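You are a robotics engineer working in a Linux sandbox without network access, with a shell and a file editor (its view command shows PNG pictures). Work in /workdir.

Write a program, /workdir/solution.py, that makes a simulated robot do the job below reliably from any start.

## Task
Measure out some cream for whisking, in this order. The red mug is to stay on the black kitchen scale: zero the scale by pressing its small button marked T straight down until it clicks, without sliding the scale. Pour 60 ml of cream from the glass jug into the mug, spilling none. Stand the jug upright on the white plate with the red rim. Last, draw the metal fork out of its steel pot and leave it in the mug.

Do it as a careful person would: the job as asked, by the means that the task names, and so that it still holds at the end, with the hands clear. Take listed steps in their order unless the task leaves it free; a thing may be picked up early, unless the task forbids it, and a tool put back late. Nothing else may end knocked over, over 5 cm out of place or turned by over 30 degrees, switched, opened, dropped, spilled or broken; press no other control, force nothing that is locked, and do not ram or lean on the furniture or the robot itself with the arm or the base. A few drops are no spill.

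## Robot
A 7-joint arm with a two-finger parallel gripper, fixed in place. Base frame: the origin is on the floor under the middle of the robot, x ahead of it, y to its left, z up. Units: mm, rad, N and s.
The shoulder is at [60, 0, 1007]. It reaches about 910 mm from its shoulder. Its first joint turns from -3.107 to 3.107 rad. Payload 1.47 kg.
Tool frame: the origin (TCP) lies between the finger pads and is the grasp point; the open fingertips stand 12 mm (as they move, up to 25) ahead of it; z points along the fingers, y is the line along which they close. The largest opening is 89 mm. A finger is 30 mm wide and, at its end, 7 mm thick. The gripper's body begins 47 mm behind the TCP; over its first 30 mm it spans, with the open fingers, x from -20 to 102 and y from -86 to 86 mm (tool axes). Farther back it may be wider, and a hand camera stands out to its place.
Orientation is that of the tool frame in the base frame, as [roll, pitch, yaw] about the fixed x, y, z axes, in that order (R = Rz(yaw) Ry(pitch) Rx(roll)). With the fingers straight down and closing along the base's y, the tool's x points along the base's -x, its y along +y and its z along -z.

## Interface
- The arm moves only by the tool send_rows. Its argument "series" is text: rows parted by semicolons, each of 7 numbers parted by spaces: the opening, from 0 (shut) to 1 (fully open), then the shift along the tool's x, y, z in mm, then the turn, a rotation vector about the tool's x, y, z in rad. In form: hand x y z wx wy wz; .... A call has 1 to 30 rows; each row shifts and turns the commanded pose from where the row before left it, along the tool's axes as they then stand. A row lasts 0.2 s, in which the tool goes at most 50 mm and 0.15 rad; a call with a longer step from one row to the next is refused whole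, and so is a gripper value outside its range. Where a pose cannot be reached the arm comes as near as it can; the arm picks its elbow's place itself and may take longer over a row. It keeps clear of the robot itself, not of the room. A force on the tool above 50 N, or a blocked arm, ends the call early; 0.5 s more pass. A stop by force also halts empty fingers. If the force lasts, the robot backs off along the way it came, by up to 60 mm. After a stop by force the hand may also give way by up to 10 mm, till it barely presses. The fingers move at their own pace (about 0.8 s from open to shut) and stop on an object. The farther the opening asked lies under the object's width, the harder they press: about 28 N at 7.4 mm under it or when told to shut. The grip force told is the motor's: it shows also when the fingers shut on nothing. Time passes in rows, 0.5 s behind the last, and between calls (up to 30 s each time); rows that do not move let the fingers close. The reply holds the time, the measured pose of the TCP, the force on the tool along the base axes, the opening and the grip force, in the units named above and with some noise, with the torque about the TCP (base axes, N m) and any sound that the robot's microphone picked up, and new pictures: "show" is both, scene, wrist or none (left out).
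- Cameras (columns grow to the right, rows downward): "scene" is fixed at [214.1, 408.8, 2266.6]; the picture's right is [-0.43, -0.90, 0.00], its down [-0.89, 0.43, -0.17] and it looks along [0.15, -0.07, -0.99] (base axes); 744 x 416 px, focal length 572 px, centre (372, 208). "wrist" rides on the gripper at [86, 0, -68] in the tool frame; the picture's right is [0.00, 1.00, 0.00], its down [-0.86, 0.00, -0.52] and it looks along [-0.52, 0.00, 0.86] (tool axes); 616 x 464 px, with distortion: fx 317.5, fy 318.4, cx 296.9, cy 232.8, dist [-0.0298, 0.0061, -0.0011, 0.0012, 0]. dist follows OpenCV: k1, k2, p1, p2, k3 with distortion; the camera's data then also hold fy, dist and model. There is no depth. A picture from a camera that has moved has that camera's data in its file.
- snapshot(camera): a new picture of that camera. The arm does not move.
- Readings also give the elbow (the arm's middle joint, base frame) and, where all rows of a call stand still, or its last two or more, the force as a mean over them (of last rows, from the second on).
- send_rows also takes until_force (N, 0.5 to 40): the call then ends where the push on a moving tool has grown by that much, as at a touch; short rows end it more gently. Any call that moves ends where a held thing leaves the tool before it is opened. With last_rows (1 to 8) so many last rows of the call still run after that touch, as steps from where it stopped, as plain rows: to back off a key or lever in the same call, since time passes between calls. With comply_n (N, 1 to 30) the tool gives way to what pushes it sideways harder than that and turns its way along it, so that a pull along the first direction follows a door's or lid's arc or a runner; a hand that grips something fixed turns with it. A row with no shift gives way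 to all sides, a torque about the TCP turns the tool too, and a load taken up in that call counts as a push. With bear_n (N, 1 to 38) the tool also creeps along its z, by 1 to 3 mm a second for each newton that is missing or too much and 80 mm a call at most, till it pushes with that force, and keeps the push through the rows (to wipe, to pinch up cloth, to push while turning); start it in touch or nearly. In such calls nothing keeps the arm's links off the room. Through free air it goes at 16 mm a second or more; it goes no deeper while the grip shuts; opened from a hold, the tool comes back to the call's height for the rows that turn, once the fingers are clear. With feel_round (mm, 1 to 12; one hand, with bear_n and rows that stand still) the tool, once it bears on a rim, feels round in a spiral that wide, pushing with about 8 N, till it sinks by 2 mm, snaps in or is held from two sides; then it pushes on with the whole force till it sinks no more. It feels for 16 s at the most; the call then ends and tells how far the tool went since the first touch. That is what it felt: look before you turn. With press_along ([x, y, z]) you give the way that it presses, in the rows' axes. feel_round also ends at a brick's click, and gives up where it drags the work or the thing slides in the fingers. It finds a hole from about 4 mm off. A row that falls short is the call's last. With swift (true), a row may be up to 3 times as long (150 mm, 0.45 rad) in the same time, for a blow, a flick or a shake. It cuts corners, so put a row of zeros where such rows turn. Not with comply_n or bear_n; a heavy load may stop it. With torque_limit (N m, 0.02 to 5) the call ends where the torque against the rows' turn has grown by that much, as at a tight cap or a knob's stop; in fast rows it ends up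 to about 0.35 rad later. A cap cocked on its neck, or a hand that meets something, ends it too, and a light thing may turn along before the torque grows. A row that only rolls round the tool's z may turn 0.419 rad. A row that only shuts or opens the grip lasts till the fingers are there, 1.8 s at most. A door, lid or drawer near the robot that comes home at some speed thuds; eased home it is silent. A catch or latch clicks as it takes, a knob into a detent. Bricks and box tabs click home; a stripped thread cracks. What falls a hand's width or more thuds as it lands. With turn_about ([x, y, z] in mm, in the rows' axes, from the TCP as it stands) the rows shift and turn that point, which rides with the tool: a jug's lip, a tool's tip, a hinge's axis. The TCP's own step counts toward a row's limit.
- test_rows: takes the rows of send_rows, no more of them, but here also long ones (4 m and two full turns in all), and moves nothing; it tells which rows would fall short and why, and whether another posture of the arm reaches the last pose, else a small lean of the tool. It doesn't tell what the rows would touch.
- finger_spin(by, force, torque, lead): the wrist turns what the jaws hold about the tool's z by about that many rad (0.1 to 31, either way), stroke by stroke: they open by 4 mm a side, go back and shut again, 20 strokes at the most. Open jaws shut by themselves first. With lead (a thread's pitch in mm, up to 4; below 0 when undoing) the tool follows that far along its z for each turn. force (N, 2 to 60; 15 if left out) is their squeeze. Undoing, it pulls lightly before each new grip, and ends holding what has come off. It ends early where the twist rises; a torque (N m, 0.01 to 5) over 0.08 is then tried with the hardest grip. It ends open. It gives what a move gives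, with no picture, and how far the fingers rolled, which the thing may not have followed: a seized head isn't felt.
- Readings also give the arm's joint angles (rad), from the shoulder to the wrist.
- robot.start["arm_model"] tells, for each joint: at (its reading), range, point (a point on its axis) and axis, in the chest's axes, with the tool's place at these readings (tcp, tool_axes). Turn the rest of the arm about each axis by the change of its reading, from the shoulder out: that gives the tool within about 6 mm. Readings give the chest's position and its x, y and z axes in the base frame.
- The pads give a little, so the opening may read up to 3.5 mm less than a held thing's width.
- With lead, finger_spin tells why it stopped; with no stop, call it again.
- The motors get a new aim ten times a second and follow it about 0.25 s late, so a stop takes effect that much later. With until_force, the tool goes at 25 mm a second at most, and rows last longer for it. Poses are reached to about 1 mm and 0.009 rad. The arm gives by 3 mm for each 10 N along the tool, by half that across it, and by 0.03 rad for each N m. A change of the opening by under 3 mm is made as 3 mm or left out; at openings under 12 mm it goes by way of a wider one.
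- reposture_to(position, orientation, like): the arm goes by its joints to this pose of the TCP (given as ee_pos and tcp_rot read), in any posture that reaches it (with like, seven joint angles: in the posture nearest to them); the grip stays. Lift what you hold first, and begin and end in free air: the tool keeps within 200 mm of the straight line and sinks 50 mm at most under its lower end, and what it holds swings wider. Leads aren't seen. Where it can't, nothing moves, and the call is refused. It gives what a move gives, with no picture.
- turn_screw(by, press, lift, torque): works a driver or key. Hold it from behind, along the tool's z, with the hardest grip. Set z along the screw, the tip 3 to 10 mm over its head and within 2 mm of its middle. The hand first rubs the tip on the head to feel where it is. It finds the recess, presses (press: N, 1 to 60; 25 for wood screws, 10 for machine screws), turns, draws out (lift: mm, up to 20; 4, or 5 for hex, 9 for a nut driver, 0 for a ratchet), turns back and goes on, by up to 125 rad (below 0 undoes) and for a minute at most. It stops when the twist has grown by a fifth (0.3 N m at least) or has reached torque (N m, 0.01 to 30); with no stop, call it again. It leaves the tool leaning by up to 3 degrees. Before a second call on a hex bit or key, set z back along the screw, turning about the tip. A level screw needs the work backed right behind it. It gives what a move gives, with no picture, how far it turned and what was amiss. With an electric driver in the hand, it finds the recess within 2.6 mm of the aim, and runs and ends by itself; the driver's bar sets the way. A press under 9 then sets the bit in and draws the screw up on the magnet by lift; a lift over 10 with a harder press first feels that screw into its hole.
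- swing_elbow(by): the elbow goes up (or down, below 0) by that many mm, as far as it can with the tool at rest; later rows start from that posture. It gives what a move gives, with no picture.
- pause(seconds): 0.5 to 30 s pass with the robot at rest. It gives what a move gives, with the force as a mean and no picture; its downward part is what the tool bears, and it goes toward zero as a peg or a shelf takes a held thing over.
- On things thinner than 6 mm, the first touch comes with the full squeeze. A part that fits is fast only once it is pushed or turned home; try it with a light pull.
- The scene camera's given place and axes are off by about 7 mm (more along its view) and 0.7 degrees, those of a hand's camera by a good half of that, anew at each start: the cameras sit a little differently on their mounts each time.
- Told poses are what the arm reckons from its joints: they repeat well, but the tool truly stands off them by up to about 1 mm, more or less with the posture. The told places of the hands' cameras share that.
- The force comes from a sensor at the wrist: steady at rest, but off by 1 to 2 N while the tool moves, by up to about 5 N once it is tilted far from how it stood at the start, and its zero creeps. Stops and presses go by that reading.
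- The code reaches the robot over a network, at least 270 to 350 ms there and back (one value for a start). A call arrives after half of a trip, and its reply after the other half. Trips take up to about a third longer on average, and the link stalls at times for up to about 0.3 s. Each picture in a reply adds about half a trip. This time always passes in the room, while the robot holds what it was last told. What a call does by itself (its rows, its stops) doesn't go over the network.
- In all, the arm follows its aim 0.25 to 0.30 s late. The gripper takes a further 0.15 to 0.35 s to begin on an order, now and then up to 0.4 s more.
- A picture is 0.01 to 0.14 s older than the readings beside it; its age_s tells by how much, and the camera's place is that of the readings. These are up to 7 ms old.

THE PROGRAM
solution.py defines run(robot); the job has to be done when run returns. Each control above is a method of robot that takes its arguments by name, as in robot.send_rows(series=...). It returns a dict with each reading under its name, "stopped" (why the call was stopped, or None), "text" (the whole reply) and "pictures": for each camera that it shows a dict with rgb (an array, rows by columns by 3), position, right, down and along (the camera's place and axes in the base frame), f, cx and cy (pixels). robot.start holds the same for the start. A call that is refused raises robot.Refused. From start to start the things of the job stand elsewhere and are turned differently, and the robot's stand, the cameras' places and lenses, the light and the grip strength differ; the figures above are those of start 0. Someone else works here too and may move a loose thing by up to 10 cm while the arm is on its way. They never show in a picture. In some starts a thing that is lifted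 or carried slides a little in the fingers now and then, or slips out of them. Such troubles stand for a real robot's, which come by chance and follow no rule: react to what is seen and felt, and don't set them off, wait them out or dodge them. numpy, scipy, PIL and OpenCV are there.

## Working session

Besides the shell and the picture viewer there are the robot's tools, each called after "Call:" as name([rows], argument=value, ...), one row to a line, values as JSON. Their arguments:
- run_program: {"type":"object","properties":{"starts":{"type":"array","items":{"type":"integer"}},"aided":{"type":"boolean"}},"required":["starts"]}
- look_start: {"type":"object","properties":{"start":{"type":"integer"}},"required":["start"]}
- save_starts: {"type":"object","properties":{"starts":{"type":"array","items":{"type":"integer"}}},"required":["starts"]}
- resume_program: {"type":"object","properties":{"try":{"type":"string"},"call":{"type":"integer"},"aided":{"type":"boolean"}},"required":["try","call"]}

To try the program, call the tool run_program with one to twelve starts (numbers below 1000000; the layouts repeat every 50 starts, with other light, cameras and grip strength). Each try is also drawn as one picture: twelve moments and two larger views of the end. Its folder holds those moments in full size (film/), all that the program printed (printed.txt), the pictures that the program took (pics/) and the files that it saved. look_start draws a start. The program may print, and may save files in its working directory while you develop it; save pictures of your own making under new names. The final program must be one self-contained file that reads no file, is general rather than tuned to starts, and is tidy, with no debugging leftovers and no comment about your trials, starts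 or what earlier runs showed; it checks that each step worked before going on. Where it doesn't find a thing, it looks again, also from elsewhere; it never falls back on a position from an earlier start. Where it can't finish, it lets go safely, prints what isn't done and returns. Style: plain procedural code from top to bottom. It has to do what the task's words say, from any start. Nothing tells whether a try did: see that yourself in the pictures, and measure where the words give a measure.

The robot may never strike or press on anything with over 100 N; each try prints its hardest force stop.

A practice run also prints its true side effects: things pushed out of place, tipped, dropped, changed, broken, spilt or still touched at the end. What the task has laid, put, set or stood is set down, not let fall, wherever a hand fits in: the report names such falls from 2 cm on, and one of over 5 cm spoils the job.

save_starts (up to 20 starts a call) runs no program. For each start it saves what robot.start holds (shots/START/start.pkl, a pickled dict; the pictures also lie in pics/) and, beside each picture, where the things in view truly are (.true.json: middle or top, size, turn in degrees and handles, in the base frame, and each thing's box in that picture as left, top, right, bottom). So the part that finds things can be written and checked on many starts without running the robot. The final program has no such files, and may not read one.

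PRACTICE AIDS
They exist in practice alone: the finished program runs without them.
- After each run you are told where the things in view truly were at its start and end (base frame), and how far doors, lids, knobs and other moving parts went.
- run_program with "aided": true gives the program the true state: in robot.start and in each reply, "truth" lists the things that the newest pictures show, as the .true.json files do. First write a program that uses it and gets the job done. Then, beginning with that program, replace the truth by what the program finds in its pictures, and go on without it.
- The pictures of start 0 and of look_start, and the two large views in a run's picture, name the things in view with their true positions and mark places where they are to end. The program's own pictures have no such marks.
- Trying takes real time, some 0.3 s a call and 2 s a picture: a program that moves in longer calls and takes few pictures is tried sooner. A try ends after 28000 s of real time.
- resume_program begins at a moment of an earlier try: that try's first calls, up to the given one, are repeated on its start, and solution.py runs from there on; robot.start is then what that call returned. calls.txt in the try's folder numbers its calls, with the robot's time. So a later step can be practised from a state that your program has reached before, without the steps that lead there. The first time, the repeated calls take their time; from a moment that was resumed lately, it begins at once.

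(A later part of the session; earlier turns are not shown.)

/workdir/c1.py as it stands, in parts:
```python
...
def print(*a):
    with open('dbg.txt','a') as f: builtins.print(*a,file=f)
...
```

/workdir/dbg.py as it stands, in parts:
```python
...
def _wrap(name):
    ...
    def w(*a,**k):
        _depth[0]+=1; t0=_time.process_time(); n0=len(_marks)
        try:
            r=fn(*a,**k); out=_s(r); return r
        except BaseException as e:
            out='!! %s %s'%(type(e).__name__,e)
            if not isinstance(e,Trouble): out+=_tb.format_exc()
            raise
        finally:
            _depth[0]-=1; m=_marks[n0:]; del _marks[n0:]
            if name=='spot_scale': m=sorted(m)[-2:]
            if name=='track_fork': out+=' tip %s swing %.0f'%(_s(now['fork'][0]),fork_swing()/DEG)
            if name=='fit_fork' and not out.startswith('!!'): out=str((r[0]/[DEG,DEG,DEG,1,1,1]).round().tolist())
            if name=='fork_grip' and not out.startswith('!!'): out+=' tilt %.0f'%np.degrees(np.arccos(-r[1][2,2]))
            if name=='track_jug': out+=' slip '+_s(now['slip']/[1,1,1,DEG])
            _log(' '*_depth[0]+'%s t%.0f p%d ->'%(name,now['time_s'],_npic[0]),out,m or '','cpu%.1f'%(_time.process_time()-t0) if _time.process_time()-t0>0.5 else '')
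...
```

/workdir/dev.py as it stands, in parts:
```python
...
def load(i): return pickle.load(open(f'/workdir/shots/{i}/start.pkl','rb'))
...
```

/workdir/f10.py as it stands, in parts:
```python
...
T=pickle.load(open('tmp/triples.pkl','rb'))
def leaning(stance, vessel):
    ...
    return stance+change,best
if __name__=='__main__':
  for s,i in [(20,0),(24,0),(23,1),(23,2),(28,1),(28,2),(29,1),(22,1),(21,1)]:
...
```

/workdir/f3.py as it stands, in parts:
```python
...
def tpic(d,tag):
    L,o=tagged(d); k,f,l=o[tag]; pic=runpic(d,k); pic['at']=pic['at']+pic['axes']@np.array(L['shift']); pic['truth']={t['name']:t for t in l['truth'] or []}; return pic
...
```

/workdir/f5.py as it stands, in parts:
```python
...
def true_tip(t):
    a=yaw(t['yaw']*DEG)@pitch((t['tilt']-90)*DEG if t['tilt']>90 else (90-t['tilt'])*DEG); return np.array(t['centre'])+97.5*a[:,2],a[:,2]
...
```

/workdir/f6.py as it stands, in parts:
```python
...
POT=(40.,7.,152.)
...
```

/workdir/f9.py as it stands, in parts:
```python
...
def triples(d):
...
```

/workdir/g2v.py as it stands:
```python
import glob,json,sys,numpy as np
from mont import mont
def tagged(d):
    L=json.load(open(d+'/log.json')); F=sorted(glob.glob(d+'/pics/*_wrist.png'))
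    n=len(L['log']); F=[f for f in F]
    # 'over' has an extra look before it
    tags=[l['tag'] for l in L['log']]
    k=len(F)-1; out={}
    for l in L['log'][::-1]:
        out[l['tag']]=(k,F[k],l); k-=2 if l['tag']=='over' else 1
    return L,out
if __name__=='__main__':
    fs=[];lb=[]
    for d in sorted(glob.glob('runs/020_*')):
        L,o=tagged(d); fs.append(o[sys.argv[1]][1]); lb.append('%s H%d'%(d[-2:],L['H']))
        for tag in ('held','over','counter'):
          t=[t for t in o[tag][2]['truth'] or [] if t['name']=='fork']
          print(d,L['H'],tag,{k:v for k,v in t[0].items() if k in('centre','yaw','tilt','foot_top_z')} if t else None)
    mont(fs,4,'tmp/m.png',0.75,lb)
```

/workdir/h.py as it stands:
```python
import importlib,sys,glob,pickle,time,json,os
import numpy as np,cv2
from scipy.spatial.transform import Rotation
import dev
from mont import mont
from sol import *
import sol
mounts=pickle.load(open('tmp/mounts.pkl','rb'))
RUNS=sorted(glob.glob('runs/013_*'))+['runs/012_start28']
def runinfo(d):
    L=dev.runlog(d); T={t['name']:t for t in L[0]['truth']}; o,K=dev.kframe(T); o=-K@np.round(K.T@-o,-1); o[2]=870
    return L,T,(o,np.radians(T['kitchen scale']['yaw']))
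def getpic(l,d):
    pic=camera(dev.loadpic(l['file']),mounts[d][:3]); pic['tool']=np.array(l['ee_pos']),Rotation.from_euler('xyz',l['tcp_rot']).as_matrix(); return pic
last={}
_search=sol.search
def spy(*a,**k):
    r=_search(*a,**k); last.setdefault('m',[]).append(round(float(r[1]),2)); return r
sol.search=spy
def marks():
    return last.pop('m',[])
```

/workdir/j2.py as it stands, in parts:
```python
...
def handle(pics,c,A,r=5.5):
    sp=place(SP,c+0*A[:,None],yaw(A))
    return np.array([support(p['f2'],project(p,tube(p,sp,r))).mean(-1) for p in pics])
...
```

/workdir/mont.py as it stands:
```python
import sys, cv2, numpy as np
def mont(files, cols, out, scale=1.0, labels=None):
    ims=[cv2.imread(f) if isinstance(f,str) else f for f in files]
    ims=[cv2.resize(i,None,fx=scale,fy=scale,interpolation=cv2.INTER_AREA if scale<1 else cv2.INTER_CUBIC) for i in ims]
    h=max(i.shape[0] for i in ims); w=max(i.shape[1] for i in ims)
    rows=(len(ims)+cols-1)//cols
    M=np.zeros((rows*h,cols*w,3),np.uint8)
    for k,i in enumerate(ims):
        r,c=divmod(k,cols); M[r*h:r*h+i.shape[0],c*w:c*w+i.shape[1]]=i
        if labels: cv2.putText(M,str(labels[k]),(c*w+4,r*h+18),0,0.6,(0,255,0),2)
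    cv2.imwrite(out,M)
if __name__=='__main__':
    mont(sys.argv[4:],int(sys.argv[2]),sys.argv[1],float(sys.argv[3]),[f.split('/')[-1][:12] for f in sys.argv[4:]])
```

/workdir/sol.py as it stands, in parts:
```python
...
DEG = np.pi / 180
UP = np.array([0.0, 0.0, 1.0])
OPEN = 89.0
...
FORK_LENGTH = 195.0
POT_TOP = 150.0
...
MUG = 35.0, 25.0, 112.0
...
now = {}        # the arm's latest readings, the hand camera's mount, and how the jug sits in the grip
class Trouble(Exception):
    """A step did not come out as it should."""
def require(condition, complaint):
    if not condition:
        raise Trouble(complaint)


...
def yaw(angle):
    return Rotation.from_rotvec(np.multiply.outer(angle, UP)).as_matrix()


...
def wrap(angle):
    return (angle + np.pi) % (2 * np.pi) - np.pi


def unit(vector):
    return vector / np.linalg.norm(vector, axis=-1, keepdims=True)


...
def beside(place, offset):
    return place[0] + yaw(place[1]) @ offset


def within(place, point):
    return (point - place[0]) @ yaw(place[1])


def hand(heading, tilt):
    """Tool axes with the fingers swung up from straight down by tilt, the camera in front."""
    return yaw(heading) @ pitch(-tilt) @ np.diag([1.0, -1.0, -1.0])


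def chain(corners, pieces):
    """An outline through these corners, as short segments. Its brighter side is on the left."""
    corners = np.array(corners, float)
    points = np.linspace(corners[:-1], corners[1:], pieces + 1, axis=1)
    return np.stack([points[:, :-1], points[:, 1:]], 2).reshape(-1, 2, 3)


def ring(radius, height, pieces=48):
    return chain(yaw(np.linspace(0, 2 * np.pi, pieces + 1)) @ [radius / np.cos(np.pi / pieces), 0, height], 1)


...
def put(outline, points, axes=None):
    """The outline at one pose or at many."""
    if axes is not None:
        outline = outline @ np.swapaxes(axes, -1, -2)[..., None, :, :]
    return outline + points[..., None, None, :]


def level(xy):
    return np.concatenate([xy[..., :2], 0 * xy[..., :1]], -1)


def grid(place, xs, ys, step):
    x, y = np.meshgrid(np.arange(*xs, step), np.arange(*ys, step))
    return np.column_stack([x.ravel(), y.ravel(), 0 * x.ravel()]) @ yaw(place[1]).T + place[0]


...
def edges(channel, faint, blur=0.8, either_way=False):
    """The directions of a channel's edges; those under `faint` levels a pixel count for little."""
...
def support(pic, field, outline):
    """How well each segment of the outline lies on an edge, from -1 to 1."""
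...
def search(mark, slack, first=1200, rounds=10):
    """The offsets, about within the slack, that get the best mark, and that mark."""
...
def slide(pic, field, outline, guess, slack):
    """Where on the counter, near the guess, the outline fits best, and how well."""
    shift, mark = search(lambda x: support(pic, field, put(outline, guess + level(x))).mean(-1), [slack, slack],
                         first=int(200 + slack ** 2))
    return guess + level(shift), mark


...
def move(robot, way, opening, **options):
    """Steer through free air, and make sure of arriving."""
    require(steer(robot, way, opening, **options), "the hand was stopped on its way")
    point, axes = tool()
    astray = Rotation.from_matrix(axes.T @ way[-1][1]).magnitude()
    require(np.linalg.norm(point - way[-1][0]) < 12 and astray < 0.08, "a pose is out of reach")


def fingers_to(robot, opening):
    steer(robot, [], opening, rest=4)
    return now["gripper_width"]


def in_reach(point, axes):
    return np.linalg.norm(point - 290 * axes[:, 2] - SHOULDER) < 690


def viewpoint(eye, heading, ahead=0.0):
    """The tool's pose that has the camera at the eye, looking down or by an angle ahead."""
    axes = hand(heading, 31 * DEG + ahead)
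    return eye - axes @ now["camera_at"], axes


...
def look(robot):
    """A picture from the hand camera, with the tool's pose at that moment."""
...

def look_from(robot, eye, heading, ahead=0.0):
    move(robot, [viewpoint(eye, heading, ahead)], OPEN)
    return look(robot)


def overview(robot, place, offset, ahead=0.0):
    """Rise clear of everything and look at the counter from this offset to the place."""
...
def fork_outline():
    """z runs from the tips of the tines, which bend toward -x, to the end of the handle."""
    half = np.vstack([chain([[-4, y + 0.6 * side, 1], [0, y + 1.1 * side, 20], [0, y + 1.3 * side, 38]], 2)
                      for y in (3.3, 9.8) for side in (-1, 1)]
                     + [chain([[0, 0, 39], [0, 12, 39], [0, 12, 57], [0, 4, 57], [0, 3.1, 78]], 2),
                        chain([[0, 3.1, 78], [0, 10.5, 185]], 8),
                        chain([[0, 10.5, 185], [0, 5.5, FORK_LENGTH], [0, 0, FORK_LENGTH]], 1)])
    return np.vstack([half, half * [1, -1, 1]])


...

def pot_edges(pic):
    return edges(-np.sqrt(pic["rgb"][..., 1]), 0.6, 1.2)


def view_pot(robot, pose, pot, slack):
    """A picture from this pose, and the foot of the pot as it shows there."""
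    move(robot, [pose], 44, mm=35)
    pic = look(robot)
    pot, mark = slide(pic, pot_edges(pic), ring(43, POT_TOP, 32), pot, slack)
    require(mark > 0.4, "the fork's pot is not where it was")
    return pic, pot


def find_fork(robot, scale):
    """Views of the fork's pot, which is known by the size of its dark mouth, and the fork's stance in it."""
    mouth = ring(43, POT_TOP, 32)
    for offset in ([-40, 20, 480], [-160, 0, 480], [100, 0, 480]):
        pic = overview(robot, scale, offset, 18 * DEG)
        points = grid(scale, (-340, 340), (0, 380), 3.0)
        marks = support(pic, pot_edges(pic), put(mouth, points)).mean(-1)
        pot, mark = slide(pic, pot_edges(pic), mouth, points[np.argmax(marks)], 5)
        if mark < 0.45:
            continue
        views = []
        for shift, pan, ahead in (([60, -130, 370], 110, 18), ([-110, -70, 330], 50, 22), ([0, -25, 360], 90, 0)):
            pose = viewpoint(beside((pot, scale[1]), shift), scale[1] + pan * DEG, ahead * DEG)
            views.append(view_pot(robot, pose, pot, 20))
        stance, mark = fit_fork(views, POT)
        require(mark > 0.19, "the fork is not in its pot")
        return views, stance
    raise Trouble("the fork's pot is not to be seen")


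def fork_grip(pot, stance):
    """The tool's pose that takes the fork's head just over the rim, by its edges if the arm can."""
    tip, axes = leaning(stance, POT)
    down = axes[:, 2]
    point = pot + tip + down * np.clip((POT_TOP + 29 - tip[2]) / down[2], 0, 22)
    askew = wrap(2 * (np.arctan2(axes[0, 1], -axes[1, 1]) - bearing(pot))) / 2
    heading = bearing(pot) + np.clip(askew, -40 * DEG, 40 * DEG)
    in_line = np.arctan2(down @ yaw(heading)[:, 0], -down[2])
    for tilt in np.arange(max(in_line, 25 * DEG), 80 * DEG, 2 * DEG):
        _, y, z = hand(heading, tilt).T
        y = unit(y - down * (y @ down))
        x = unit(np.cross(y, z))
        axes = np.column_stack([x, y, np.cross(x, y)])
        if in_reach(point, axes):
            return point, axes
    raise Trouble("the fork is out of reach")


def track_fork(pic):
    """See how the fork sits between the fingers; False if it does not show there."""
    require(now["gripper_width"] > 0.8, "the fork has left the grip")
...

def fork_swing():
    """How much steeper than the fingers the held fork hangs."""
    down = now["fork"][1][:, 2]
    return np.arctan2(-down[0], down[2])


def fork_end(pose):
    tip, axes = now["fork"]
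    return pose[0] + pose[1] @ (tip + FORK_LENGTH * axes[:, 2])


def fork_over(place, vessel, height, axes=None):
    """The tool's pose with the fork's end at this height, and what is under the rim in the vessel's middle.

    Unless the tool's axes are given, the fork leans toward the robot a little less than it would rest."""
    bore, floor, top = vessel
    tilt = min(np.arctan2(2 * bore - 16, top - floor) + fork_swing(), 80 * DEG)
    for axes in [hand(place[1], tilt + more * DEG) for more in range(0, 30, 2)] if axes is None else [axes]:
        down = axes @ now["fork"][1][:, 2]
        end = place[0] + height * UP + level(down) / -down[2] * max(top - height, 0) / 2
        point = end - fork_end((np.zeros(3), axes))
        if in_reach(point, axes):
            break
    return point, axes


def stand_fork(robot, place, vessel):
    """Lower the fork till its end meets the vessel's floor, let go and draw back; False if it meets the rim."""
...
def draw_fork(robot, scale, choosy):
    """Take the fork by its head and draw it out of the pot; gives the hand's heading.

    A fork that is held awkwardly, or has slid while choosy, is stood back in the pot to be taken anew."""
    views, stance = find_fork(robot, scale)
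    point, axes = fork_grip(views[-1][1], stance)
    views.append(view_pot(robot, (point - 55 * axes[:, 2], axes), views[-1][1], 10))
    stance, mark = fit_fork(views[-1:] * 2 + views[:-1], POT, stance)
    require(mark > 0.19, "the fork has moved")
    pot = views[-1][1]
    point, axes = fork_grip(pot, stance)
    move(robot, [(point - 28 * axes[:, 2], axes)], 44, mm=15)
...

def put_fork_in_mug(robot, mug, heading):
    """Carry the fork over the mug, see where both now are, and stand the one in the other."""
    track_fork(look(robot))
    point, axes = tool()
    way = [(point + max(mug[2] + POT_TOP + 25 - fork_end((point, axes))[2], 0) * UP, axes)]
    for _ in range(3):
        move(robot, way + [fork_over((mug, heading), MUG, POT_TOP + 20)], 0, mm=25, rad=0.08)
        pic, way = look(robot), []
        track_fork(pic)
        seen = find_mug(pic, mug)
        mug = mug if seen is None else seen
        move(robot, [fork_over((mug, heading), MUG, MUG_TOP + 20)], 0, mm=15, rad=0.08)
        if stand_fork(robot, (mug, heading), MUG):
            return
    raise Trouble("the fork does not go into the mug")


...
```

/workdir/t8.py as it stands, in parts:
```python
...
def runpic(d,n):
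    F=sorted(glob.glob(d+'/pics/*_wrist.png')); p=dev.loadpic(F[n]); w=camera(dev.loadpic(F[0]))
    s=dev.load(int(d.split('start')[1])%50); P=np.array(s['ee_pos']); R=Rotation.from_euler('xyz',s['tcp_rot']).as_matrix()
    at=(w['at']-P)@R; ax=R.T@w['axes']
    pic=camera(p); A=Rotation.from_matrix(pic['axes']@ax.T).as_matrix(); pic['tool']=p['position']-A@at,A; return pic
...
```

View /workdir/tmp/m.png

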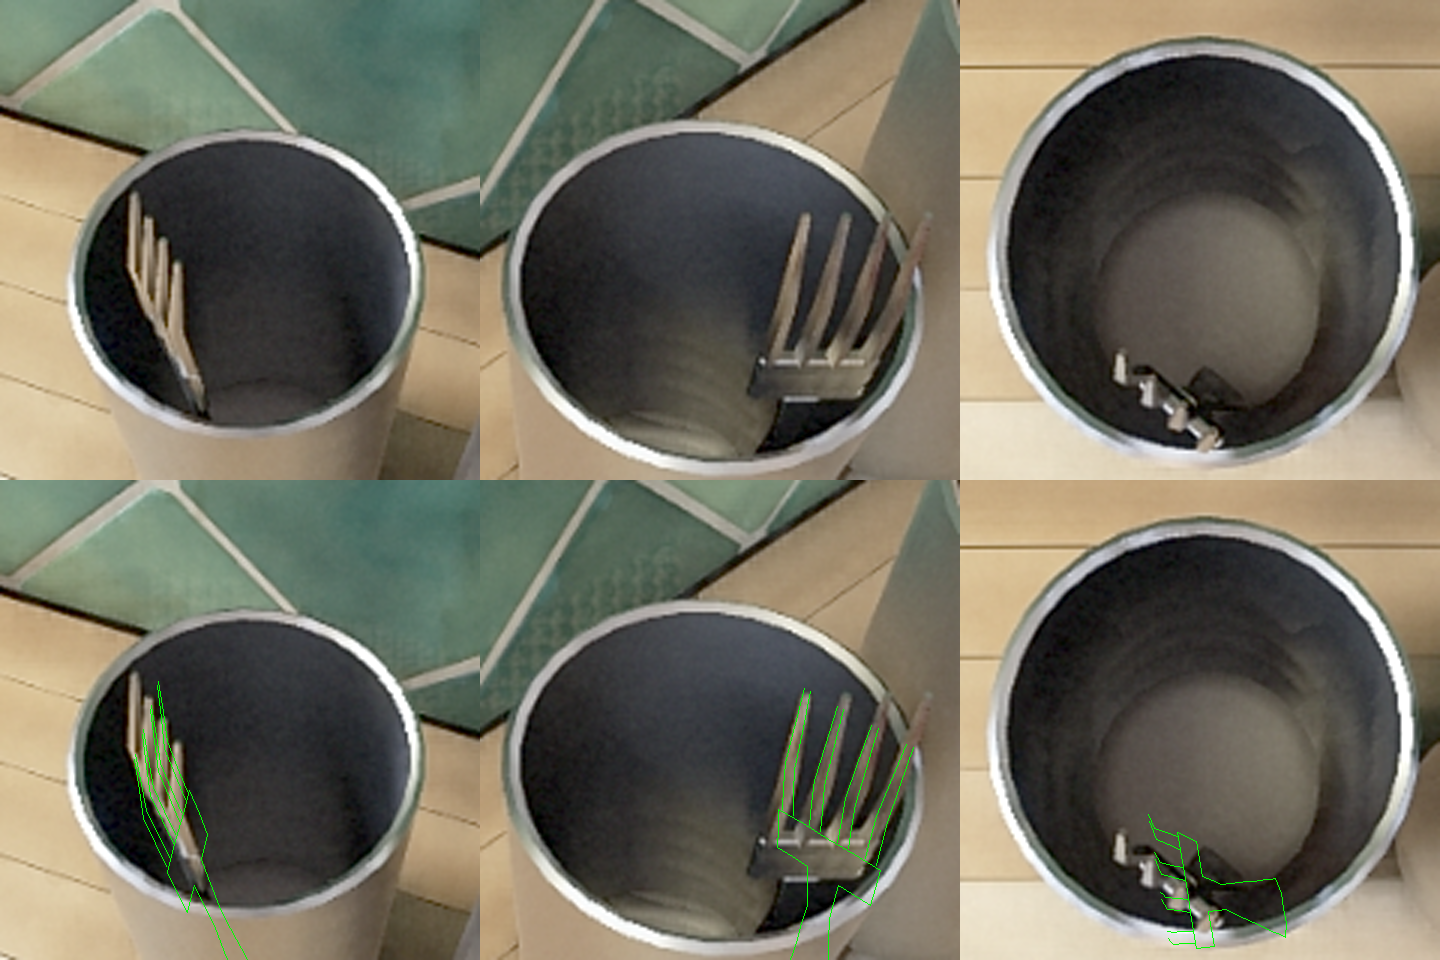

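```bash
cd /workdir; cat > f13.py <<'E'
from f10 import *
import f6
def outline2():
    tines=np.stack([chain([[-4, y + 0.6 * side, 1], [0, y + 1.1 * side, 20], [0, y + 1.3 * side, 38]], 2)[:,::side] for y in (3.3, 9.8) for side in (-1, 1)],1)  # 4 rows x 4
    rest=np.vstack([chain([[0, 12, 39], [0, 12, 57]],2),chain([[0, 4, 57], [0, 3.1, 78]], 2),chain([[0, 3.1, 78], [0, 10.5, 185]], 8)])
    half=np.vstack([tines.reshape(-1,2,3),rest])
    return np.vstack([half,half[:,::-1]*[1,-1,1]])
def marker2(views,vessel,mode,faint=0.2):
    outline=outline2(); n=len(outline)//2
    fields=[edges(np.sqrt(pic['rgb'][...,1]),faint,0.5) for pic,_ in views]
    def mark(stances):
        tip, axes = leaning(stances, vessel)
        fork, marks = put(outline, tip, axes), 0
        points = fork[..., 0, :]
        for (pic, foot), field in zip(views, fields):
            eye = pic["at"] - foot
            below = np.clip((vessel[2] - points[..., 2:]) / (eye[2] - points[..., 2:]), 0, 1)
            through_mouth = np.linalg.norm(level(points + below * (eye - points)), axis=-1) < vessel[0] + 2
            face_on = np.minimum(abs((unit(eye - tip) * axes[..., 0]).sum(-1)) / 0.4, 1)
            s=support(pic, field, fork + foot) * (through_mouth | (below[..., 0] == 0))
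            a,b=s[...,:n],s[...,n:]
            if mode=='prod': v=(a*b).mean(-1)
            else:
                p=(a+b)/2; rows=p[...,:16].reshape(p.shape[:-1]+(4,4)).mean(-1)
                v=((rows**2).sum(-1)*4+(a*b)[...,16:].sum(-1))/n if mode=='row2' else abs(rows).mean(-1)
            marks+=face_on*v
        return marks / len(views)
    return mark
TRUE={(23,1):[-148,0,1,-164,-6,3],(28,1):[-105,3,1,-36,-3,4],(20,0):[-100,29,-1,-1,-1,4],(24,0):[-145,28,-1,1,-2,2],(29,1):[-61,15,1,-7,-2,-1]}
U=np.array([DEG]*4+[1,1])
if __name__=='__main__':
  for (s,i),x in TRUE.items():
    V=T[s][i]; x=np.array(x)*U; tip=leaning(x,POT)[0]; o=[]
    for mode in ('prod','row2','row'):
        m0=marker2(V,POT,mode); c,mt=search(lambda y:m0(x+y),[3*DEG,3*DEG,3*DEG,20*DEG,2,3],2000,14)
        mark=lambda x: m0(x)*(np.linalg.norm(level(leaning(x,POT)[0]-tip),axis=-1)>25)
        middle = np.array([0, 22 * DEG, 0, 0, -3, 2])
        st = middle + search(lambda x: mark(middle + x), [np.pi, 26 * DEG, 10 * DEG, 0.6, 3, 2], 20000,14)[0]
        _,mf=search(lambda y:mark(st+y),[5*DEG,5*DEG,5*DEG,np.pi,2,3],2000,14)
        o.append('%s %.2f/%.2f %s'%(mode,mt,mf,((x+c)/U).round().astype(int).tolist()))
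    print(s,i,' | '.join(o),flush=True)
E
time python f13.py
```

```text
23 1 prod 0.16/0.09 [-144, 0, -3, -156, -6, 4] | row2 0.15/0.08 [-143, -2, -2, -152, -6, 2] | row 0.34/0.20 [-144, 0, -3, -151, -6, 4]
28 1 prod 0.16/0.12 [-103, 4, 0, -42, -2, 8] | row2 0.15/0.10 [-106, 5, 4, -44, -3, 10] | row 0.37/0.24 [-105, 7, 2, -44, -4, 10]
20 0 prod 0.33/0.12 [-99, 30, -1, -5, -1, 0] | row2 0.34/0.12 [-99, 30, -1, -3, -1, 1] | row 0.52/0.20 [-99, 30, -1, -3, 0, -1]
24 0 prod 0.31/0.07 [-145, 26, -1, -3, -1, 4] | row2 0.30/0.15 [-145, 26, -1, -3, -1, 4] | row 0.47/0.22 [-144, 31, 0, -4, -1, -3]
29 1 prod 0.33/0.17 [-62, 15, 2, 1, -2, 5] | row2 0.31/0.17 [-61, 15, 2, 2, -1, 6] | row 0.52/0.35 [-60, 18, 0, 2, -3, 4]
real	1m5.122s
user	0m34.685s
sys	0m30.968s
```

```bash
cd /workdir; cat > f14.py <<'E'
from f10 import *
from f13 import TRUE,U
def fork_outline():
    half = np.vstack([chain([[-4, y + 0.6 * side, 1], [0, y + 1.1 * side, 20], [0, y + 1.3 * side, 38]][::side], 2)
                      for y in (3.3, 9.8) for side in (-1, 1)]
                     + [chain([[0, 12, 39], [0, 12, 57], [0, 4, 57], [0, 3.1, 78]], 1),
                        chain([[0, 3.1, 78], [0, 10.5, 185]], HN)])
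    return np.vstack([half, half[:, ::-1] * [1, -1, 1]])
HN=5
def marker2(views,vessel,blur=0.5,faint=0.2):
    outline=fork_outline(); z=outline[:,:,2].mean(1).round(); rows=np.float32(z[:,None]==np.unique(z))/len(z)
    fields=[edges(np.sqrt(pic['rgb'][...,1]),faint,blur) for pic,_ in views]
    def mark(stances):
        tip, axes = leaning(stances, vessel)
        fork, marks = put(outline, tip, axes), 0
        points = fork[..., 0, :]
        for (pic, foot), field in zip(views, fields):
            eye = pic["at"] - foot
            below = np.clip((vessel[2] - points[..., 2:]) / (eye[2] - points[..., 2:]), 0, 1)
            through_mouth = np.linalg.norm(level(points + below * (eye - points)), axis=-1) < vessel[0] + 2
            face_on = np.minimum(abs((unit(eye - tip) * axes[..., 0]).sum(-1)) / 0.4, 1)
            s=support(pic, field, fork + foot) * (through_mouth | (below[..., 0] == 0))
            marks+=face_on*abs(s@rows).sum(-1)
        return marks / len(views)
    return mark
def fit(views,vessel=POT,first=8000,**k):
    mark=marker2(views,vessel,**k); fits=[]
    for lean,wider in ((2,-4),(15,-2),(28,-1),(44,-1)):
        stance = np.array([0, lean * DEG, 0, 0, wider, 3])
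        for slack in ([np.pi, 8 * DEG, 6 * DEG, 30*DEG, 2, 1],[8 * DEG, 6 * DEG, 6 * DEG, np.pi, 3, 4]):
            change,best = search(lambda x: mark(stance + x), slack, first); stance=stance+change
        fits.append((stance,float(best)))
    return fits
if __name__=='__main__':
  for s,i in [(20,0),(24,0),(23,1),(23,2),(28,1),(28,2),(29,1),(22,1),(21,1)]:
    V=T[s][i]; t0=time.process_time(); F=fit(V); x,m=max(F,key=lambda f:f[1])
    print(s,i,(x/U).round().astype(int).tolist(),leaning(x,POT)[0].round().astype(int).tolist(),[round(f[1],2) for f in F],round(time.process_time()-t0,1),flush=True)
E
time python f14.py
```

```text
20 0 [-99, 30, -1, -2, -3, 0] [-9, -53, 181] [0.37, 0.48, 0.48, 0.46] 7.5
24 0 [-144, 31, -1, -4, -2, -4] [-47, -34, 182] [0.34, 0.36, 0.43, 0.45] 7.2
23 1 [-152, -8, 6, 19, -6, 5] [-22, -17, 204] [0.27, 0.24, 0.22, 0.23] 7.7
23 2 [-147, -10, 6, 25, -3, 2] [-22, -20, 200] [0.27, 0.22, 0.23, 0.21] 6.9
28 1 [-106, 3, 2, -41, -1, 4] [-10, -40, 206] [0.29, 0.29, 0.23, 0.22] 7.0
28 2 [-107, 7, 6, 315, -4, 9] [-8, -42, 208] [0.27, 0.25, 0.21, 0.22] 7.3
29 1 [-61, 21, 3, -15, 3, 3] [29, -49, 192] [0.44, 0.46, 0.47, 0.44] 7.2
22 1 [-62, 27, 5, -12, -2, 3] [26, -45, 183] [0.56, 0.7, 0.7, 0.7] 6.9
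21 1 [10, 26, 0, -180, 2, 0] [56, 10, 181] [0.46, 0.64, 0.67, 0.68] 6.9
real	0m42.979s
user	0m59.546s
sys	0m6.199s
```

```bash
cd /workdir; cat f7.py | head -30; echo ....; cat f8.py | head -30
```

```text
from f3 import *
from f6 import fork_outline,unit,true_tip
def track(pic,slack,first=6000):
    field=edges(np.sqrt(pic['rgb'][...,1]),0.2,0.8,either_way=True); o=fork_outline()
    P,A=pic['tool']
    def poses(x):
        return P+(x[...,:3]+[0,0,5])@A.T, A@Rotation.from_rotvec(x[...,3:]+[0,-8*DEG,0]).as_matrix()
    x,m=search(lambda x:support(pic,field,put(o,*poses(x))).mean(-1),slack,first,14)
    return x,m,poses(x)
def job(a):
    d,tag=a
    pic=tpic(d,tag) if isinstance(tag,str) else runpic(d,tag)
    t0=time.time(); x,m,(tip,ax)=track(pic,[10,2,15,2*DEG,20*DEG,3*DEG]); s='%s %s %.2f x%.0f y%.0f z%.0f al%.0f'%(d[-11:],tag,m,x[0],x[1],x[2]+5,8-x[4]/DEG)
    t=pic.get('truth',{}).get('fork')
    if t: T,U=true_tip(t); s+=' enderr %s'%((tip+195*ax[:,2]-(T-195*U))@pic['tool'][1]).round(0)
    return s+' %.1f'%(time.time()-t0)
if __name__=='__main__':
    from multiprocessing import Pool
    J=[(d,t) for d in sorted(glob.glob('runs/021*')) if int(d.split('start')[1])<50 for t in ('grip','w3','w5','w9')]+[('runs/020_start24','held'),('runs/019_start4',62),('runs/019_start8',65)]
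    print('\n'.join(Pool(2).map(job,J)))
....
from f3 import *
def job(n):
    d='runs/019_start%d'%n; N=len(glob.glob(d+'/pics/*_wrist.png')); T=dev.truth(n); g=np.array(T['kitchen scale']['centre']); g[2]=869.4
    txt=open(d+'/dbg.txt').read(); k=[int(x) for x in re.findall(r'^survey_scale t\d+ p(\d+)',txt,re.M)]
    raw=runpic(d,1 if 'calibrate' not in txt else int(re.findall(r'calibrate_camera t\d+ p(\d+)',txt)[0])); sol.look=lambda r:raw; now.update(gripper_width=88.8,camera_shift=np.zeros(3)); calibrate_camera(None); sh=now['camera_shift']
    s=str(n)
    for j in (k[0],k[1],N-1):
        pic=runpic(d,j); pic['at']=pic['at']+pic['axes']@sh; mug=find_mug(pic,g)
        st,m=fit_fork([(pic,mug)],MUG); s+=' | %.2f'%m
    return s+str((st/[DEG,DEG,DEG,1,1,1]).round())
if __name__=='__main__':
    from multiprocessing import Pool
    print('\n'.join(Pool(2).map(job,(4,8,9,10,11,12,14,15,16,17,18))))
```

```bash
cd /workdir; cp sol.py sol_v3a.py; python - <<'E'
s=open('sol.py').read()
a=s.index('def fork_outline():'); b=s.index('def pot_edges(pic):')
s=s[:a]+'''def fork_outline():
    """z runs from the tips of the tines, which bend toward -x, to the end of the handle."""
    half = np.vstack([chain([[-4, y + 0.6 * side, 1], [0, y + 1.1 * side, 20], [0, y + 1.3 * side, 38]][::side], 2)
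                      for y in (3.3, 9.8) for side in (-1, 1)]
                     + [chain([[0, 12, 39], [0, 12, 57], [0, 4, 57], [0, 3.1, 78]], 1),
                        chain([[0, 3.1, 78], [0, 10.5, 185]], 6)])
    return np.vstack([half, half[:, ::-1] * [1, -1, 1]])


def fork_edges(pic):
    return edges(np.sqrt(pic["rgb"][..., 1]), 0.2, 0.5)


def fork_mark(supports):
    """Steel shows lighter or darker than what is behind it, but alike all across the fork."""
    heights = fork_outline()[..., 2].mean(-1).round()
    return abs(supports @ (heights[:, None] == np.unique(heights))).sum(-1) / len(heights)


def leaning(stance, vessel):
    """The pose, from the vessel's foot, of a fork that leans against its rim.

    A stance holds the heading of the touch, the lean outward and sideways, the twist, and small
    allowances outward and upward."""
    bore, floor, top = vessel
    _, outward, sideways, _, wider, higher = np.split(stance, 6, -1)
    out, along, _ = np.moveaxis(yaw(stance[..., 0]), -1, 0)
    up = unit(out * np.tan(outward) + along * np.tan(sideways) + UP)
    inside = np.minimum((top - floor) / up[..., 2:], 2 * bore / np.hypot(up[..., :1], up[..., 1:2]))
    face = unit(np.cross(up, along))
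    tip = out * (bore + wider) + UP * (top + higher) + up * (FORK_LENGTH - inside)
    return tip, np.stack([face, np.cross(face, up), -up], -1) @ yaw(stance[..., 3])


def fit_fork(views, vessel):
    """The fork's pose in a vessel, and how well it shows; a view is a picture and the vessel's foot in it."""
    outline, fields = fork_outline(), [fork_edges(pic) for pic, _ in views]

    def mark(stances):
        tip, axes = leaning(stances, vessel)
        fork, marks = put(outline, tip, axes), 0
        points = fork[..., 0, :]
        for (pic, foot), field in zip(views, fields):
            eye = pic["at"] - foot
            below = np.clip((vessel[2] - points[..., 2:]) / (eye[2] - points[..., 2:]), 0, 1)
            through_mouth = np.linalg.norm(level(points + below * (eye - points)), axis=-1) < vessel[0] + 2
            face_on = np.minimum(abs((unit(eye - tip) * axes[..., 0]).sum(-1)) / 0.4, 1)
            marks += face_on * fork_mark(support(pic, field, fork + foot) * (through_mouth | (below[..., 0] == 0)))
        return marks / len(views)

    fits = []
    for lean, wider in ((2, -4), (15, -2), (28, -1), (44, -1)):
        stance = np.array([0, lean * DEG, 0, 0, wider, 3])
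        for slack in ([np.pi, 8 * DEG, 6 * DEG, 30 * DEG, 2, 1], [8 * DEG, 6 * DEG, 6 * DEG, np.pi, 3, 4]):
            change, best = search(lambda x: mark(stance + x), slack, 8000)
            stance = stance + change
        fits.append((leaning(stance, vessel), best))
    return max(fits, key=lambda fit: fit[1])


'''+s[b:]
a=s.index('def view_pot('); b=s.index('def fork_swing():')
s=s[:a]+'''def find_fork(robot, scale):
    """The foot of the fork's pot, which is known by the size of its dark mouth, and the fork's pose in it."""
    mouth = ring(43, POT_TOP, 32)
    for offset in ([-40, 20, 480], [-160, 0, 480], [100, 0, 480]):
        pic = overview(robot, scale, offset, 18 * DEG)
        points = grid(scale, (-340, 340), (0, 380), 3.0)
        marks = support(pic, pot_edges(pic), put(mouth, points)).mean(-1)
        pot, mark = slide(pic, pot_edges(pic), mouth, points[np.argmax(marks)], 5)
        if mark < 0.45:
            continue
        views = []
        for shift, pan, ahead in (([60, -130, 370], 110, 18), ([-110, -70, 330], 50, 22), ([0, -25, 360], 90, 0)):
            pic = look_from(robot, beside((pot, scale[1]), shift), scale[1] + pan * DEG, ahead * DEG, 44)
            foot, mark = slide(pic, pot_edges(pic), mouth, pot, 20)
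            require(mark > 0.4, "the fork's pot is not where it was")
            views.append((pic, foot))
        (tip, axes), mark = fit_fork(views, POT)
        require(mark > 0.23, "the fork is not to be seen in its pot")
        return foot, foot + tip, axes
    raise Trouble("the fork's pot is not to be seen")


def fork_grip(scale, pot, tip, fork_axes):
    """The tool's pose that takes the fork's head just over the rim, by its edges as far as there is room.

    The hand keeps off the utensils on the right, and lies low when it has to reach across the pot."""
    _, across, down = fork_axes.T
    point = tip + down * np.clip((pot[2] + POT_TOP + 29 - tip[2]) / down[2], 0, 22)
    middle = scale[1] + 70 * DEG
    askew = wrap(2 * (np.arctan2(across[0], -across[1]) - middle)) / 2
    least = 25 * DEG if within((pot, scale[1]), point)[1] < -10 else 55 * DEG
    for heading in middle + np.clip(askew, np.array([-40, -20, 0]) * DEG, 56 * DEG):
        in_line = np.arctan2(down @ yaw(heading)[:, 0], -down[2])
        for tilt in np.arange(max(in_line, least), 72 * DEG, 2 * DEG):
            _, y, z = hand(heading, tilt).T
            y = unit(y - down * (y @ down))
            x = unit(np.cross(y, z))
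            axes = np.column_stack([x, y, np.cross(x, y)])
            if in_reach(point, axes):
                return point, axes
    raise Trouble("the fork is out of reach")


def track_fork(pic):
    """See how the fork sits between the fingers, if it shows there."""
    require(now["gripper_width"] > 0.8, "the fork has left the grip")
    field, outline = fork_edges(pic), fork_outline()
    tip, axes = now["fork"]

    def poses(x):
        return tip + x[..., :3] + [0, 0, 5], Rotation.from_rotvec(x[..., 3:]).as_matrix() @ axes

    x, mark = search(lambda x: fork_mark(support(pic, field, put(put(outline, *poses(x)), *pic["tool"]))),
                     [12, 3, 18, 3 * DEG, 25 * DEG, 6 * DEG], 10000, 14)
    if mark > 0.5:
        now["fork"] = poses(x)


'''+s[b:]
s=s.replace('''    Unless the tool's axes are given, the fork leans toward the robot a little less than it would rest."""
    bore, floor, top = vessel
    tilt = min(np.arctan2(2 * bore - 16, top - floor) + fork_swing(), 80 * DEG)
''','''    Unless the tool's axes are given, the fork leans a little less than it would rest: toward the robot, or
    away from it where the wrist would come too near the shoulder."""
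    bore, floor, top = vessel
    lean = np.arctan2(2 * bore - 16, top - floor)
    tilt = min(fork_swing() + (-lean if vessel == MUG and fork_swing() > 38 * DEG else lean), 80 * DEG)
''')
a=s.index('    A fork that is held awkwardly'); b=s.index('def put_fork_in_mug')
s=s[:a]+'''    While choosy, a fork that is held flat or has slid is stood back in the pot, to be taken anew."""
    pot, tip, fork_axes = find_fork(robot, scale)
    point, axes = fork_grip(scale, pot, tip, fork_axes)
    move(robot, [(point - 50 * axes[:, 2], axes)], 44, mm=30)
    move(robot, [(point, axes)], 44, mm=8, until_force=4)
    require(0.8 < fingers_to(robot, 0) < 30, "the fingers missed the fork")
    now["fork"] = (tip - point) @ axes * [1, 0, 1], axes.T @ fork_axes
    place = pot, scale[1] + 118 * DEG
    height = (fork_end((point, axes)) - pot)[2]
    well_held = now["gripper_width"] > 15 or not choosy
    move(robot, [fork_over(place, POT, height + (28 if well_held else 12), axes)], 0, mm=10)
    if well_held:
        move(robot, [fork_over(place, POT, stage) for stage in (85, max(height + 28, 110)) if stage > height + 20],
             0, mm=12, rad=0.06)
        track_fork(look(robot))
        well_held = now["fork"][0] @ now["fork"][1][:, 2] < 11 or not choosy
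    if not well_held:
        stand_fork(robot, place, POT)
        raise Trouble("the fork was badly held and is back in its pot")
    move(robot, [fork_over(place, POT, stage) for stage in (140, POT_TOP + 30)], 0, mm=14, rad=0.06)
    return place[1]


'''+s[b:]
s=s.replace('''def look_from(robot, eye, heading, ahead=0.0):
    move(robot, [viewpoint(eye, heading, ahead)], OPEN)''','''def look_from(robot, eye, heading, ahead=0.0, opening=OPEN):
    move(robot, [viewpoint(eye, heading, ahead)], opening)''')
open('sol.py','w').write(s)
d=open('dbg.py').read()
d=d.replace("out=str((r[0]/[DEG,DEG,DEG,1,1,1]).round().tolist())","out='tip %s down %s across %s'%(r[0][0].round().tolist(),r[0][1][:,2].round(2).tolist(),r[0][1][:,1].round(2).tolist()); m=m[1::2]")
open('dbg.py','w').write(d)
E
cat > f15.py <<'E'
from f3 import *
from f5 import true_tip
def job(a):
    d,tag=a
    pic=tpic(d,tag) if isinstance(tag,str) else runpic(d,tag)
    o=[]
    for tw in (0,np.pi):
      now.update(gripper_width=24,fork=(np.zeros(3),yaw(tw))); track_fork(pic); tip,ax=now['fork']
      s='%s tip%s sw%.0f'%(marks(),tip.round(),fork_swing()/DEG)
      t=pic.get('truth',{}).get('fork')
      if t: T,U=true_tip(t); s+=' enderr %s'%((fork_end(pic['tool'])-(T-195*U))@pic['tool'][1]).round(0)
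      o.append(s)
    return d[-11:]+' %s '%tag+' | '.join(o)
if __name__=='__main__':
    from multiprocessing import Pool
    J=[(d,t) for d in sorted(glob.glob('runs/021*')) if int(d.split('start')[1])<50 for t in ('w5','w9')]+[('runs/020_start24','held'),('runs/019_start4',62),('runs/019_start8',65)]
    print('\n'.join(Pool(2).map(job,J)))
E
OMP_NUM_THREADS=1 python f15.py; sed -i 's/return s+str.*/return s+str(st[0].round())/' f8.py; OMP_NUM_THREADS=1 python f8.py
```

```text
021_start13 w5 [0.75] tip[ 5.  0. -7.] sw3 enderr [-3. -1. -5.] | [0.75] tip[ 3.  0. -5.] sw2 enderr [-4. -0. -3.]
021_start13 w9 [0.79] tip[ 4.  0. -8.] sw-1 enderr [ 8. -1. -6.] | [0.77] tip[ 3.  0. -6.] sw-1 enderr [ 8. -1. -4.]
021_start14 w5 [0.76] tip[ 8.  1. -5.] sw4 enderr [-5. -1. -4.] | [0.74] tip[ 5.  0. -6.] sw2 enderr [-1. -1. -4.]
021_start14 w9 [0.75] tip[  7.   0. -11.] sw-1 enderr [ 15.  -0. -10.] | [0.79] tip[  4.   0. -12.] sw0 enderr [  8.   0. -11.]
021_start24 w5 [0.76] tip[12.  1. -6.] sw6 enderr [-4. -2. -5.] | [0.73] tip[ 5.  0. -8.] sw1 enderr [ 5. -1. -6.]
021_start24 w9 [0.73] tip[  5.   1. -16.] sw6 enderr [  8.  -2. -15.] | [0.78] tip[  5.   1. -11.] sw5 enderr [ 10.  -2. -11.]
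021_start28 w5 [0.71] tip[ 6.  1. -1.] sw3 enderr [-8. -0. -1.] | [0.69] tip[ 3.  1. 10.] sw8 enderr [-26.   1.   9.]
021_start28 w9 [0.73] tip[ 4.  1. 10.] sw11 enderr [-11.   1.   5.] | [0.74] tip[ 4.  0. -7.] sw5 enderr [ 9.  1. -9.]
/021_start4 w5 [0.74] tip[ 9.  1. -6.] sw5 enderr [ 1. -0. -5.] | [0.73] tip[ 7.  0. -5.] sw6 enderr [-4.  1. -5.]
/021_start4 w9 [0.77] tip[ 6.  0. -6.] sw5 enderr [-2.  0. -6.] | [0.78] tip[ 5.  0. -8.] sw3 enderr [ 4.  0. -7.]
/021_start8 w5 [0.75] tip[ 9.  1. -2.] sw5 enderr [-10.  -3.  -1.] | [0.73] tip[ 5.  0. -7.] sw1 enderr [ 1. -2. -4.]
/021_start8 w9 [0.8] tip[ 8.  1. -5.] sw4 enderr [ 1. -1. -2.] | [0.77] tip[ 8.  1. -5.] sw3 enderr [ 2. -1. -2.]
020_start24 held [0.82] tip[12.  0. 25.] sw23 enderr [ 1. -0.  3.] | [0.77] tip[11.  0. 19.] sw18 enderr [15.  2.  2.]
/019_start4 62 [0.76] tip[ 9.  2. 24.] sw11 | [0.76] tip[ 8.  2. 26.] sw10
/019_start8 65 [0.77] tip[ 5.  0. -5.] sw0 | [0.75] tip[ 2. -0. -3.] sw-0
4 | 0.37 | 0.41 | 0.85[ 35. -70. 197.]
8 | 0.36 | 0.41 | 0.62[-23. -77. 200.]
9 | 0.42 | 0.41 | 0.60[-23. -82. 190.]
10 | 0.42 | 0.34 | 0.66[-24. -78. 202.]
11 | 0.40 | 0.40 | 0.58[-24. -80. 198.]
12 | 0.38 | 0.38 | 0.63[-15. -82. 184.]
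14 | 0.38 | 0.36 | 0.60[-23. -82. 192.]
15 | 0.40 | 0.36 | 0.60[-73. -26. 206.]
16 | 0.39 | 0.38 | 0.57[-17. -83. 180.]
17 | 0.41 | 0.44 | 0.59[-20. -83. 187.]
18 | 0.40 | 0.37 | 0.69[-24. -76. 199.]
```

```bash
cd /workdir; python - <<'E'
s=open('sol.py').read()
s=s.replace('''                     + [chain([[0, 12, 39], [0, 12, 57], [0, 4, 57], [0, 3.1, 78]], 1),
                        chain([[0, 3.1, 78], [0, 10.5, 185]], 6)])''','''                     + [chain([[0, 0, 39], [0, 12, 39], [0, 12, 57], [0, 4, 57], [0, 3.1, 78]], 2),
                        chain([[0, 3.1, 78], [0, 10.5, 185]], 8),
                        chain([[0, 10.5, 185], [0, 5.5, FORK_LENGTH], [0, 0, FORK_LENGTH]], 1)])''')
open('sol.py','w').write(s)
E
OMP_NUM_THREADS=1 python f15.py; OMP_NUM_THREADS=1 python f8.py
cat > f16.py <<'E'
from h import *
T=pickle.load(open('tmp/triples.pkl','rb'))
def job(a):
    s,i=a; (tip,ax),m=fit_fork(T[s][i],POT); return '%d %d tip %s lean %.0f across %.0f %s'%(s,i,tip.round(),np.degrees(np.arccos(-ax[2,2])),np.degrees(np.arctan2(ax[0,1],-ax[1,1]))%180,marks()[1::2])
if __name__=='__main__':
    from multiprocessing import Pool
    print('\n'.join(Pool(2).map(job,[(20,0),(21,0),(22,0),(24,0),(26,0),(23,1),(23,2),(28,1),(28,2),(29,1),(22,1),(21,1)])))
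E
OMP_NUM_THREADS=1 python f16.py
```

```text
021_start13 w5 [0.68] tip[ 3.  0. -6.] sw-0 enderr [ 5. -1. -5.] | [0.68] tip[ 2.  0. -5.] sw-0 enderr [ 5. -1. -3.]
021_start13 w9 [0.73] tip[ 5.  0. -6.] sw0 enderr [ 6. -0. -4.] | [0.73] tip[ 4.  0. -5.] sw-0 enderr [ 6. -1. -3.]
021_start14 w5 [0.68] tip[ 6.  1. -4.] sw0 enderr [ 4. -1. -3.] | [0.67] tip[ 6.  0. -7.] sw-0 enderr [ 6. -1. -6.]
021_start14 w9 [0.73] tip[ 6.  0. -5.] sw2 enderr [ 5.  0. -4.] | [0.71] tip[  2.   0. -12.] sw-2 enderr [ 15.   0. -11.]
021_start24 w5 [0.64] tip[  8.   1. -11.] sw3 enderr [  4.  -1. -10.] | [0.66] tip[ 5.  1. -9.] sw2 enderr [ 3. -1. -7.]
021_start24 w9 [0.72] tip[12.  1. -9.] sw8 enderr [ 7. -2. -9.] | [0.72] tip[  5.   1. -12.] sw6 enderr [  7.  -2. -11.]
021_start28 w5 [0.6] tip[4. 1. 8.] sw7 enderr [-22.   1.   7.] | [0.63] tip[ 2.  1. 10.] sw7 enderr [-23.  -0.   9.]
021_start28 w9 [0.69] tip[ 8.  1. -4.] sw8 enderr [ 6.  1. -7.] | [0.7] tip[ 2.  0. -6.] sw6 enderr [ 6.  1. -8.]
/021_start4 w5 [0.7] tip[ 8.  1. -6.] sw4 enderr [ 4. -0. -5.] | [0.68] tip[ 8.  0. -6.] sw3 enderr [ 6.  0. -5.]
/021_start4 w9 [0.73] tip[11.  1. -7.] sw5 enderr [ 5.  0. -6.] | [0.7] tip[1. 1. 5.] sw3 enderr [0. 0. 6.]
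/021_start8 w5 [0.64] tip[  9.   1. -11.] sw0 enderr [ 6. -2. -8.] | [0.63] tip[2. 1. 8.] sw6 enderr [-19.  -2.  10.]
/021_start8 w9 [0.76] tip[ 8.  1. -6.] sw2 enderr [ 5. -1. -3.] | [0.74] tip[ 7.  1. -5.] sw2 enderr [ 5. -1. -2.]
020_start24 held [0.78] tip[12.  0. 25.] sw23 enderr [ 1. -0.  3.] | [0.71] tip[11.  0. 22.] sw22 enderr [3. 1. 1.]
/019_start4 62 [0.73] tip[ 8.  2. 25.] sw10 | [0.73] tip[ 6.  2. 29.] sw10
/019_start8 65 [0.74] tip[ 5.  0. -6.] sw1 | [0.73] tip[ 2. -0. -2.] sw-0
4 | 0.40 | 0.35 | 0.79[ 37. -72. 196.]
8 | 0.39 | 0.40 | 0.62[-24. -79. 202.]
9 | 0.33 | 0.36 | 0.60[-24. -80. 205.]
10 | 0.37 | 0.34 | 0.62[-21. -80. 193.]
11 | 0.40 | 0.40 | 0.58[-24. -80. 197.]
12 | 0.37 | 0.40 | 0.62[-16. -86. 186.]
14 | 0.33 | 0.39 | 0.58[-22. -80. 197.]
15 | 0.35 | 0.41 | 0.56[-71. -45. 192.]
16 | 0.35 | 0.40 | 0.52[-17. -85. 180.]
17 | 0.41 | 0.41 | 0.58[-18. -83. 189.]
18 | 0.34 | 0.38 | 0.67[-24. -76. 200.]
20 0 tip [ -9. -53. 180.] lean 29 across 81 [0.29, 0.34, 0.45, 0.45]
21 0 tip [ -9. -53. 182.] lean 29 across 82 [0.35, 0.35, 0.42, 0.42]
22 0 tip [-10. -53. 181.] lean 29 across 81 [0.35, 0.44, 0.44, 0.43]
24 0 tip [-44. -31. 182.] lean 29 across 37 [0.31, 0.4, 0.4, 0.4]
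26 0 tip [-10. -53. 182.] lean 29 across 81 [0.35, 0.39, 0.42, 0.41]
23 1 tip [ 34. -37. 197.] lean 20 across 159 [0.21, 0.22, 0.2, 0.2]
23 2 tip [ 40. -33. 194.] lean 20 across 161 [0.21, 0.22, 0.21, 0.2]
28 1 tip [ 40. -35. 195.] lean 23 across 165 [0.23, 0.23, 0.23, 0.22]
28 2 tip [-57.  53. 201.] lean 37 across 129 [0.2, 0.23, 0.24, 0.2]
29 1 tip [ 24. -42. 197.] lean 15 across 119 [0.41, 0.41, 0.38, 0.39]
22 1 tip [ 26. -44. 182.] lean 27 across 130 [0.63, 0.63, 0.63, 0.59]
21 1 tip [ 56.  10. 180.] lean 29 across 9 [0.4, 0.61, 0.61, 0.65]
```

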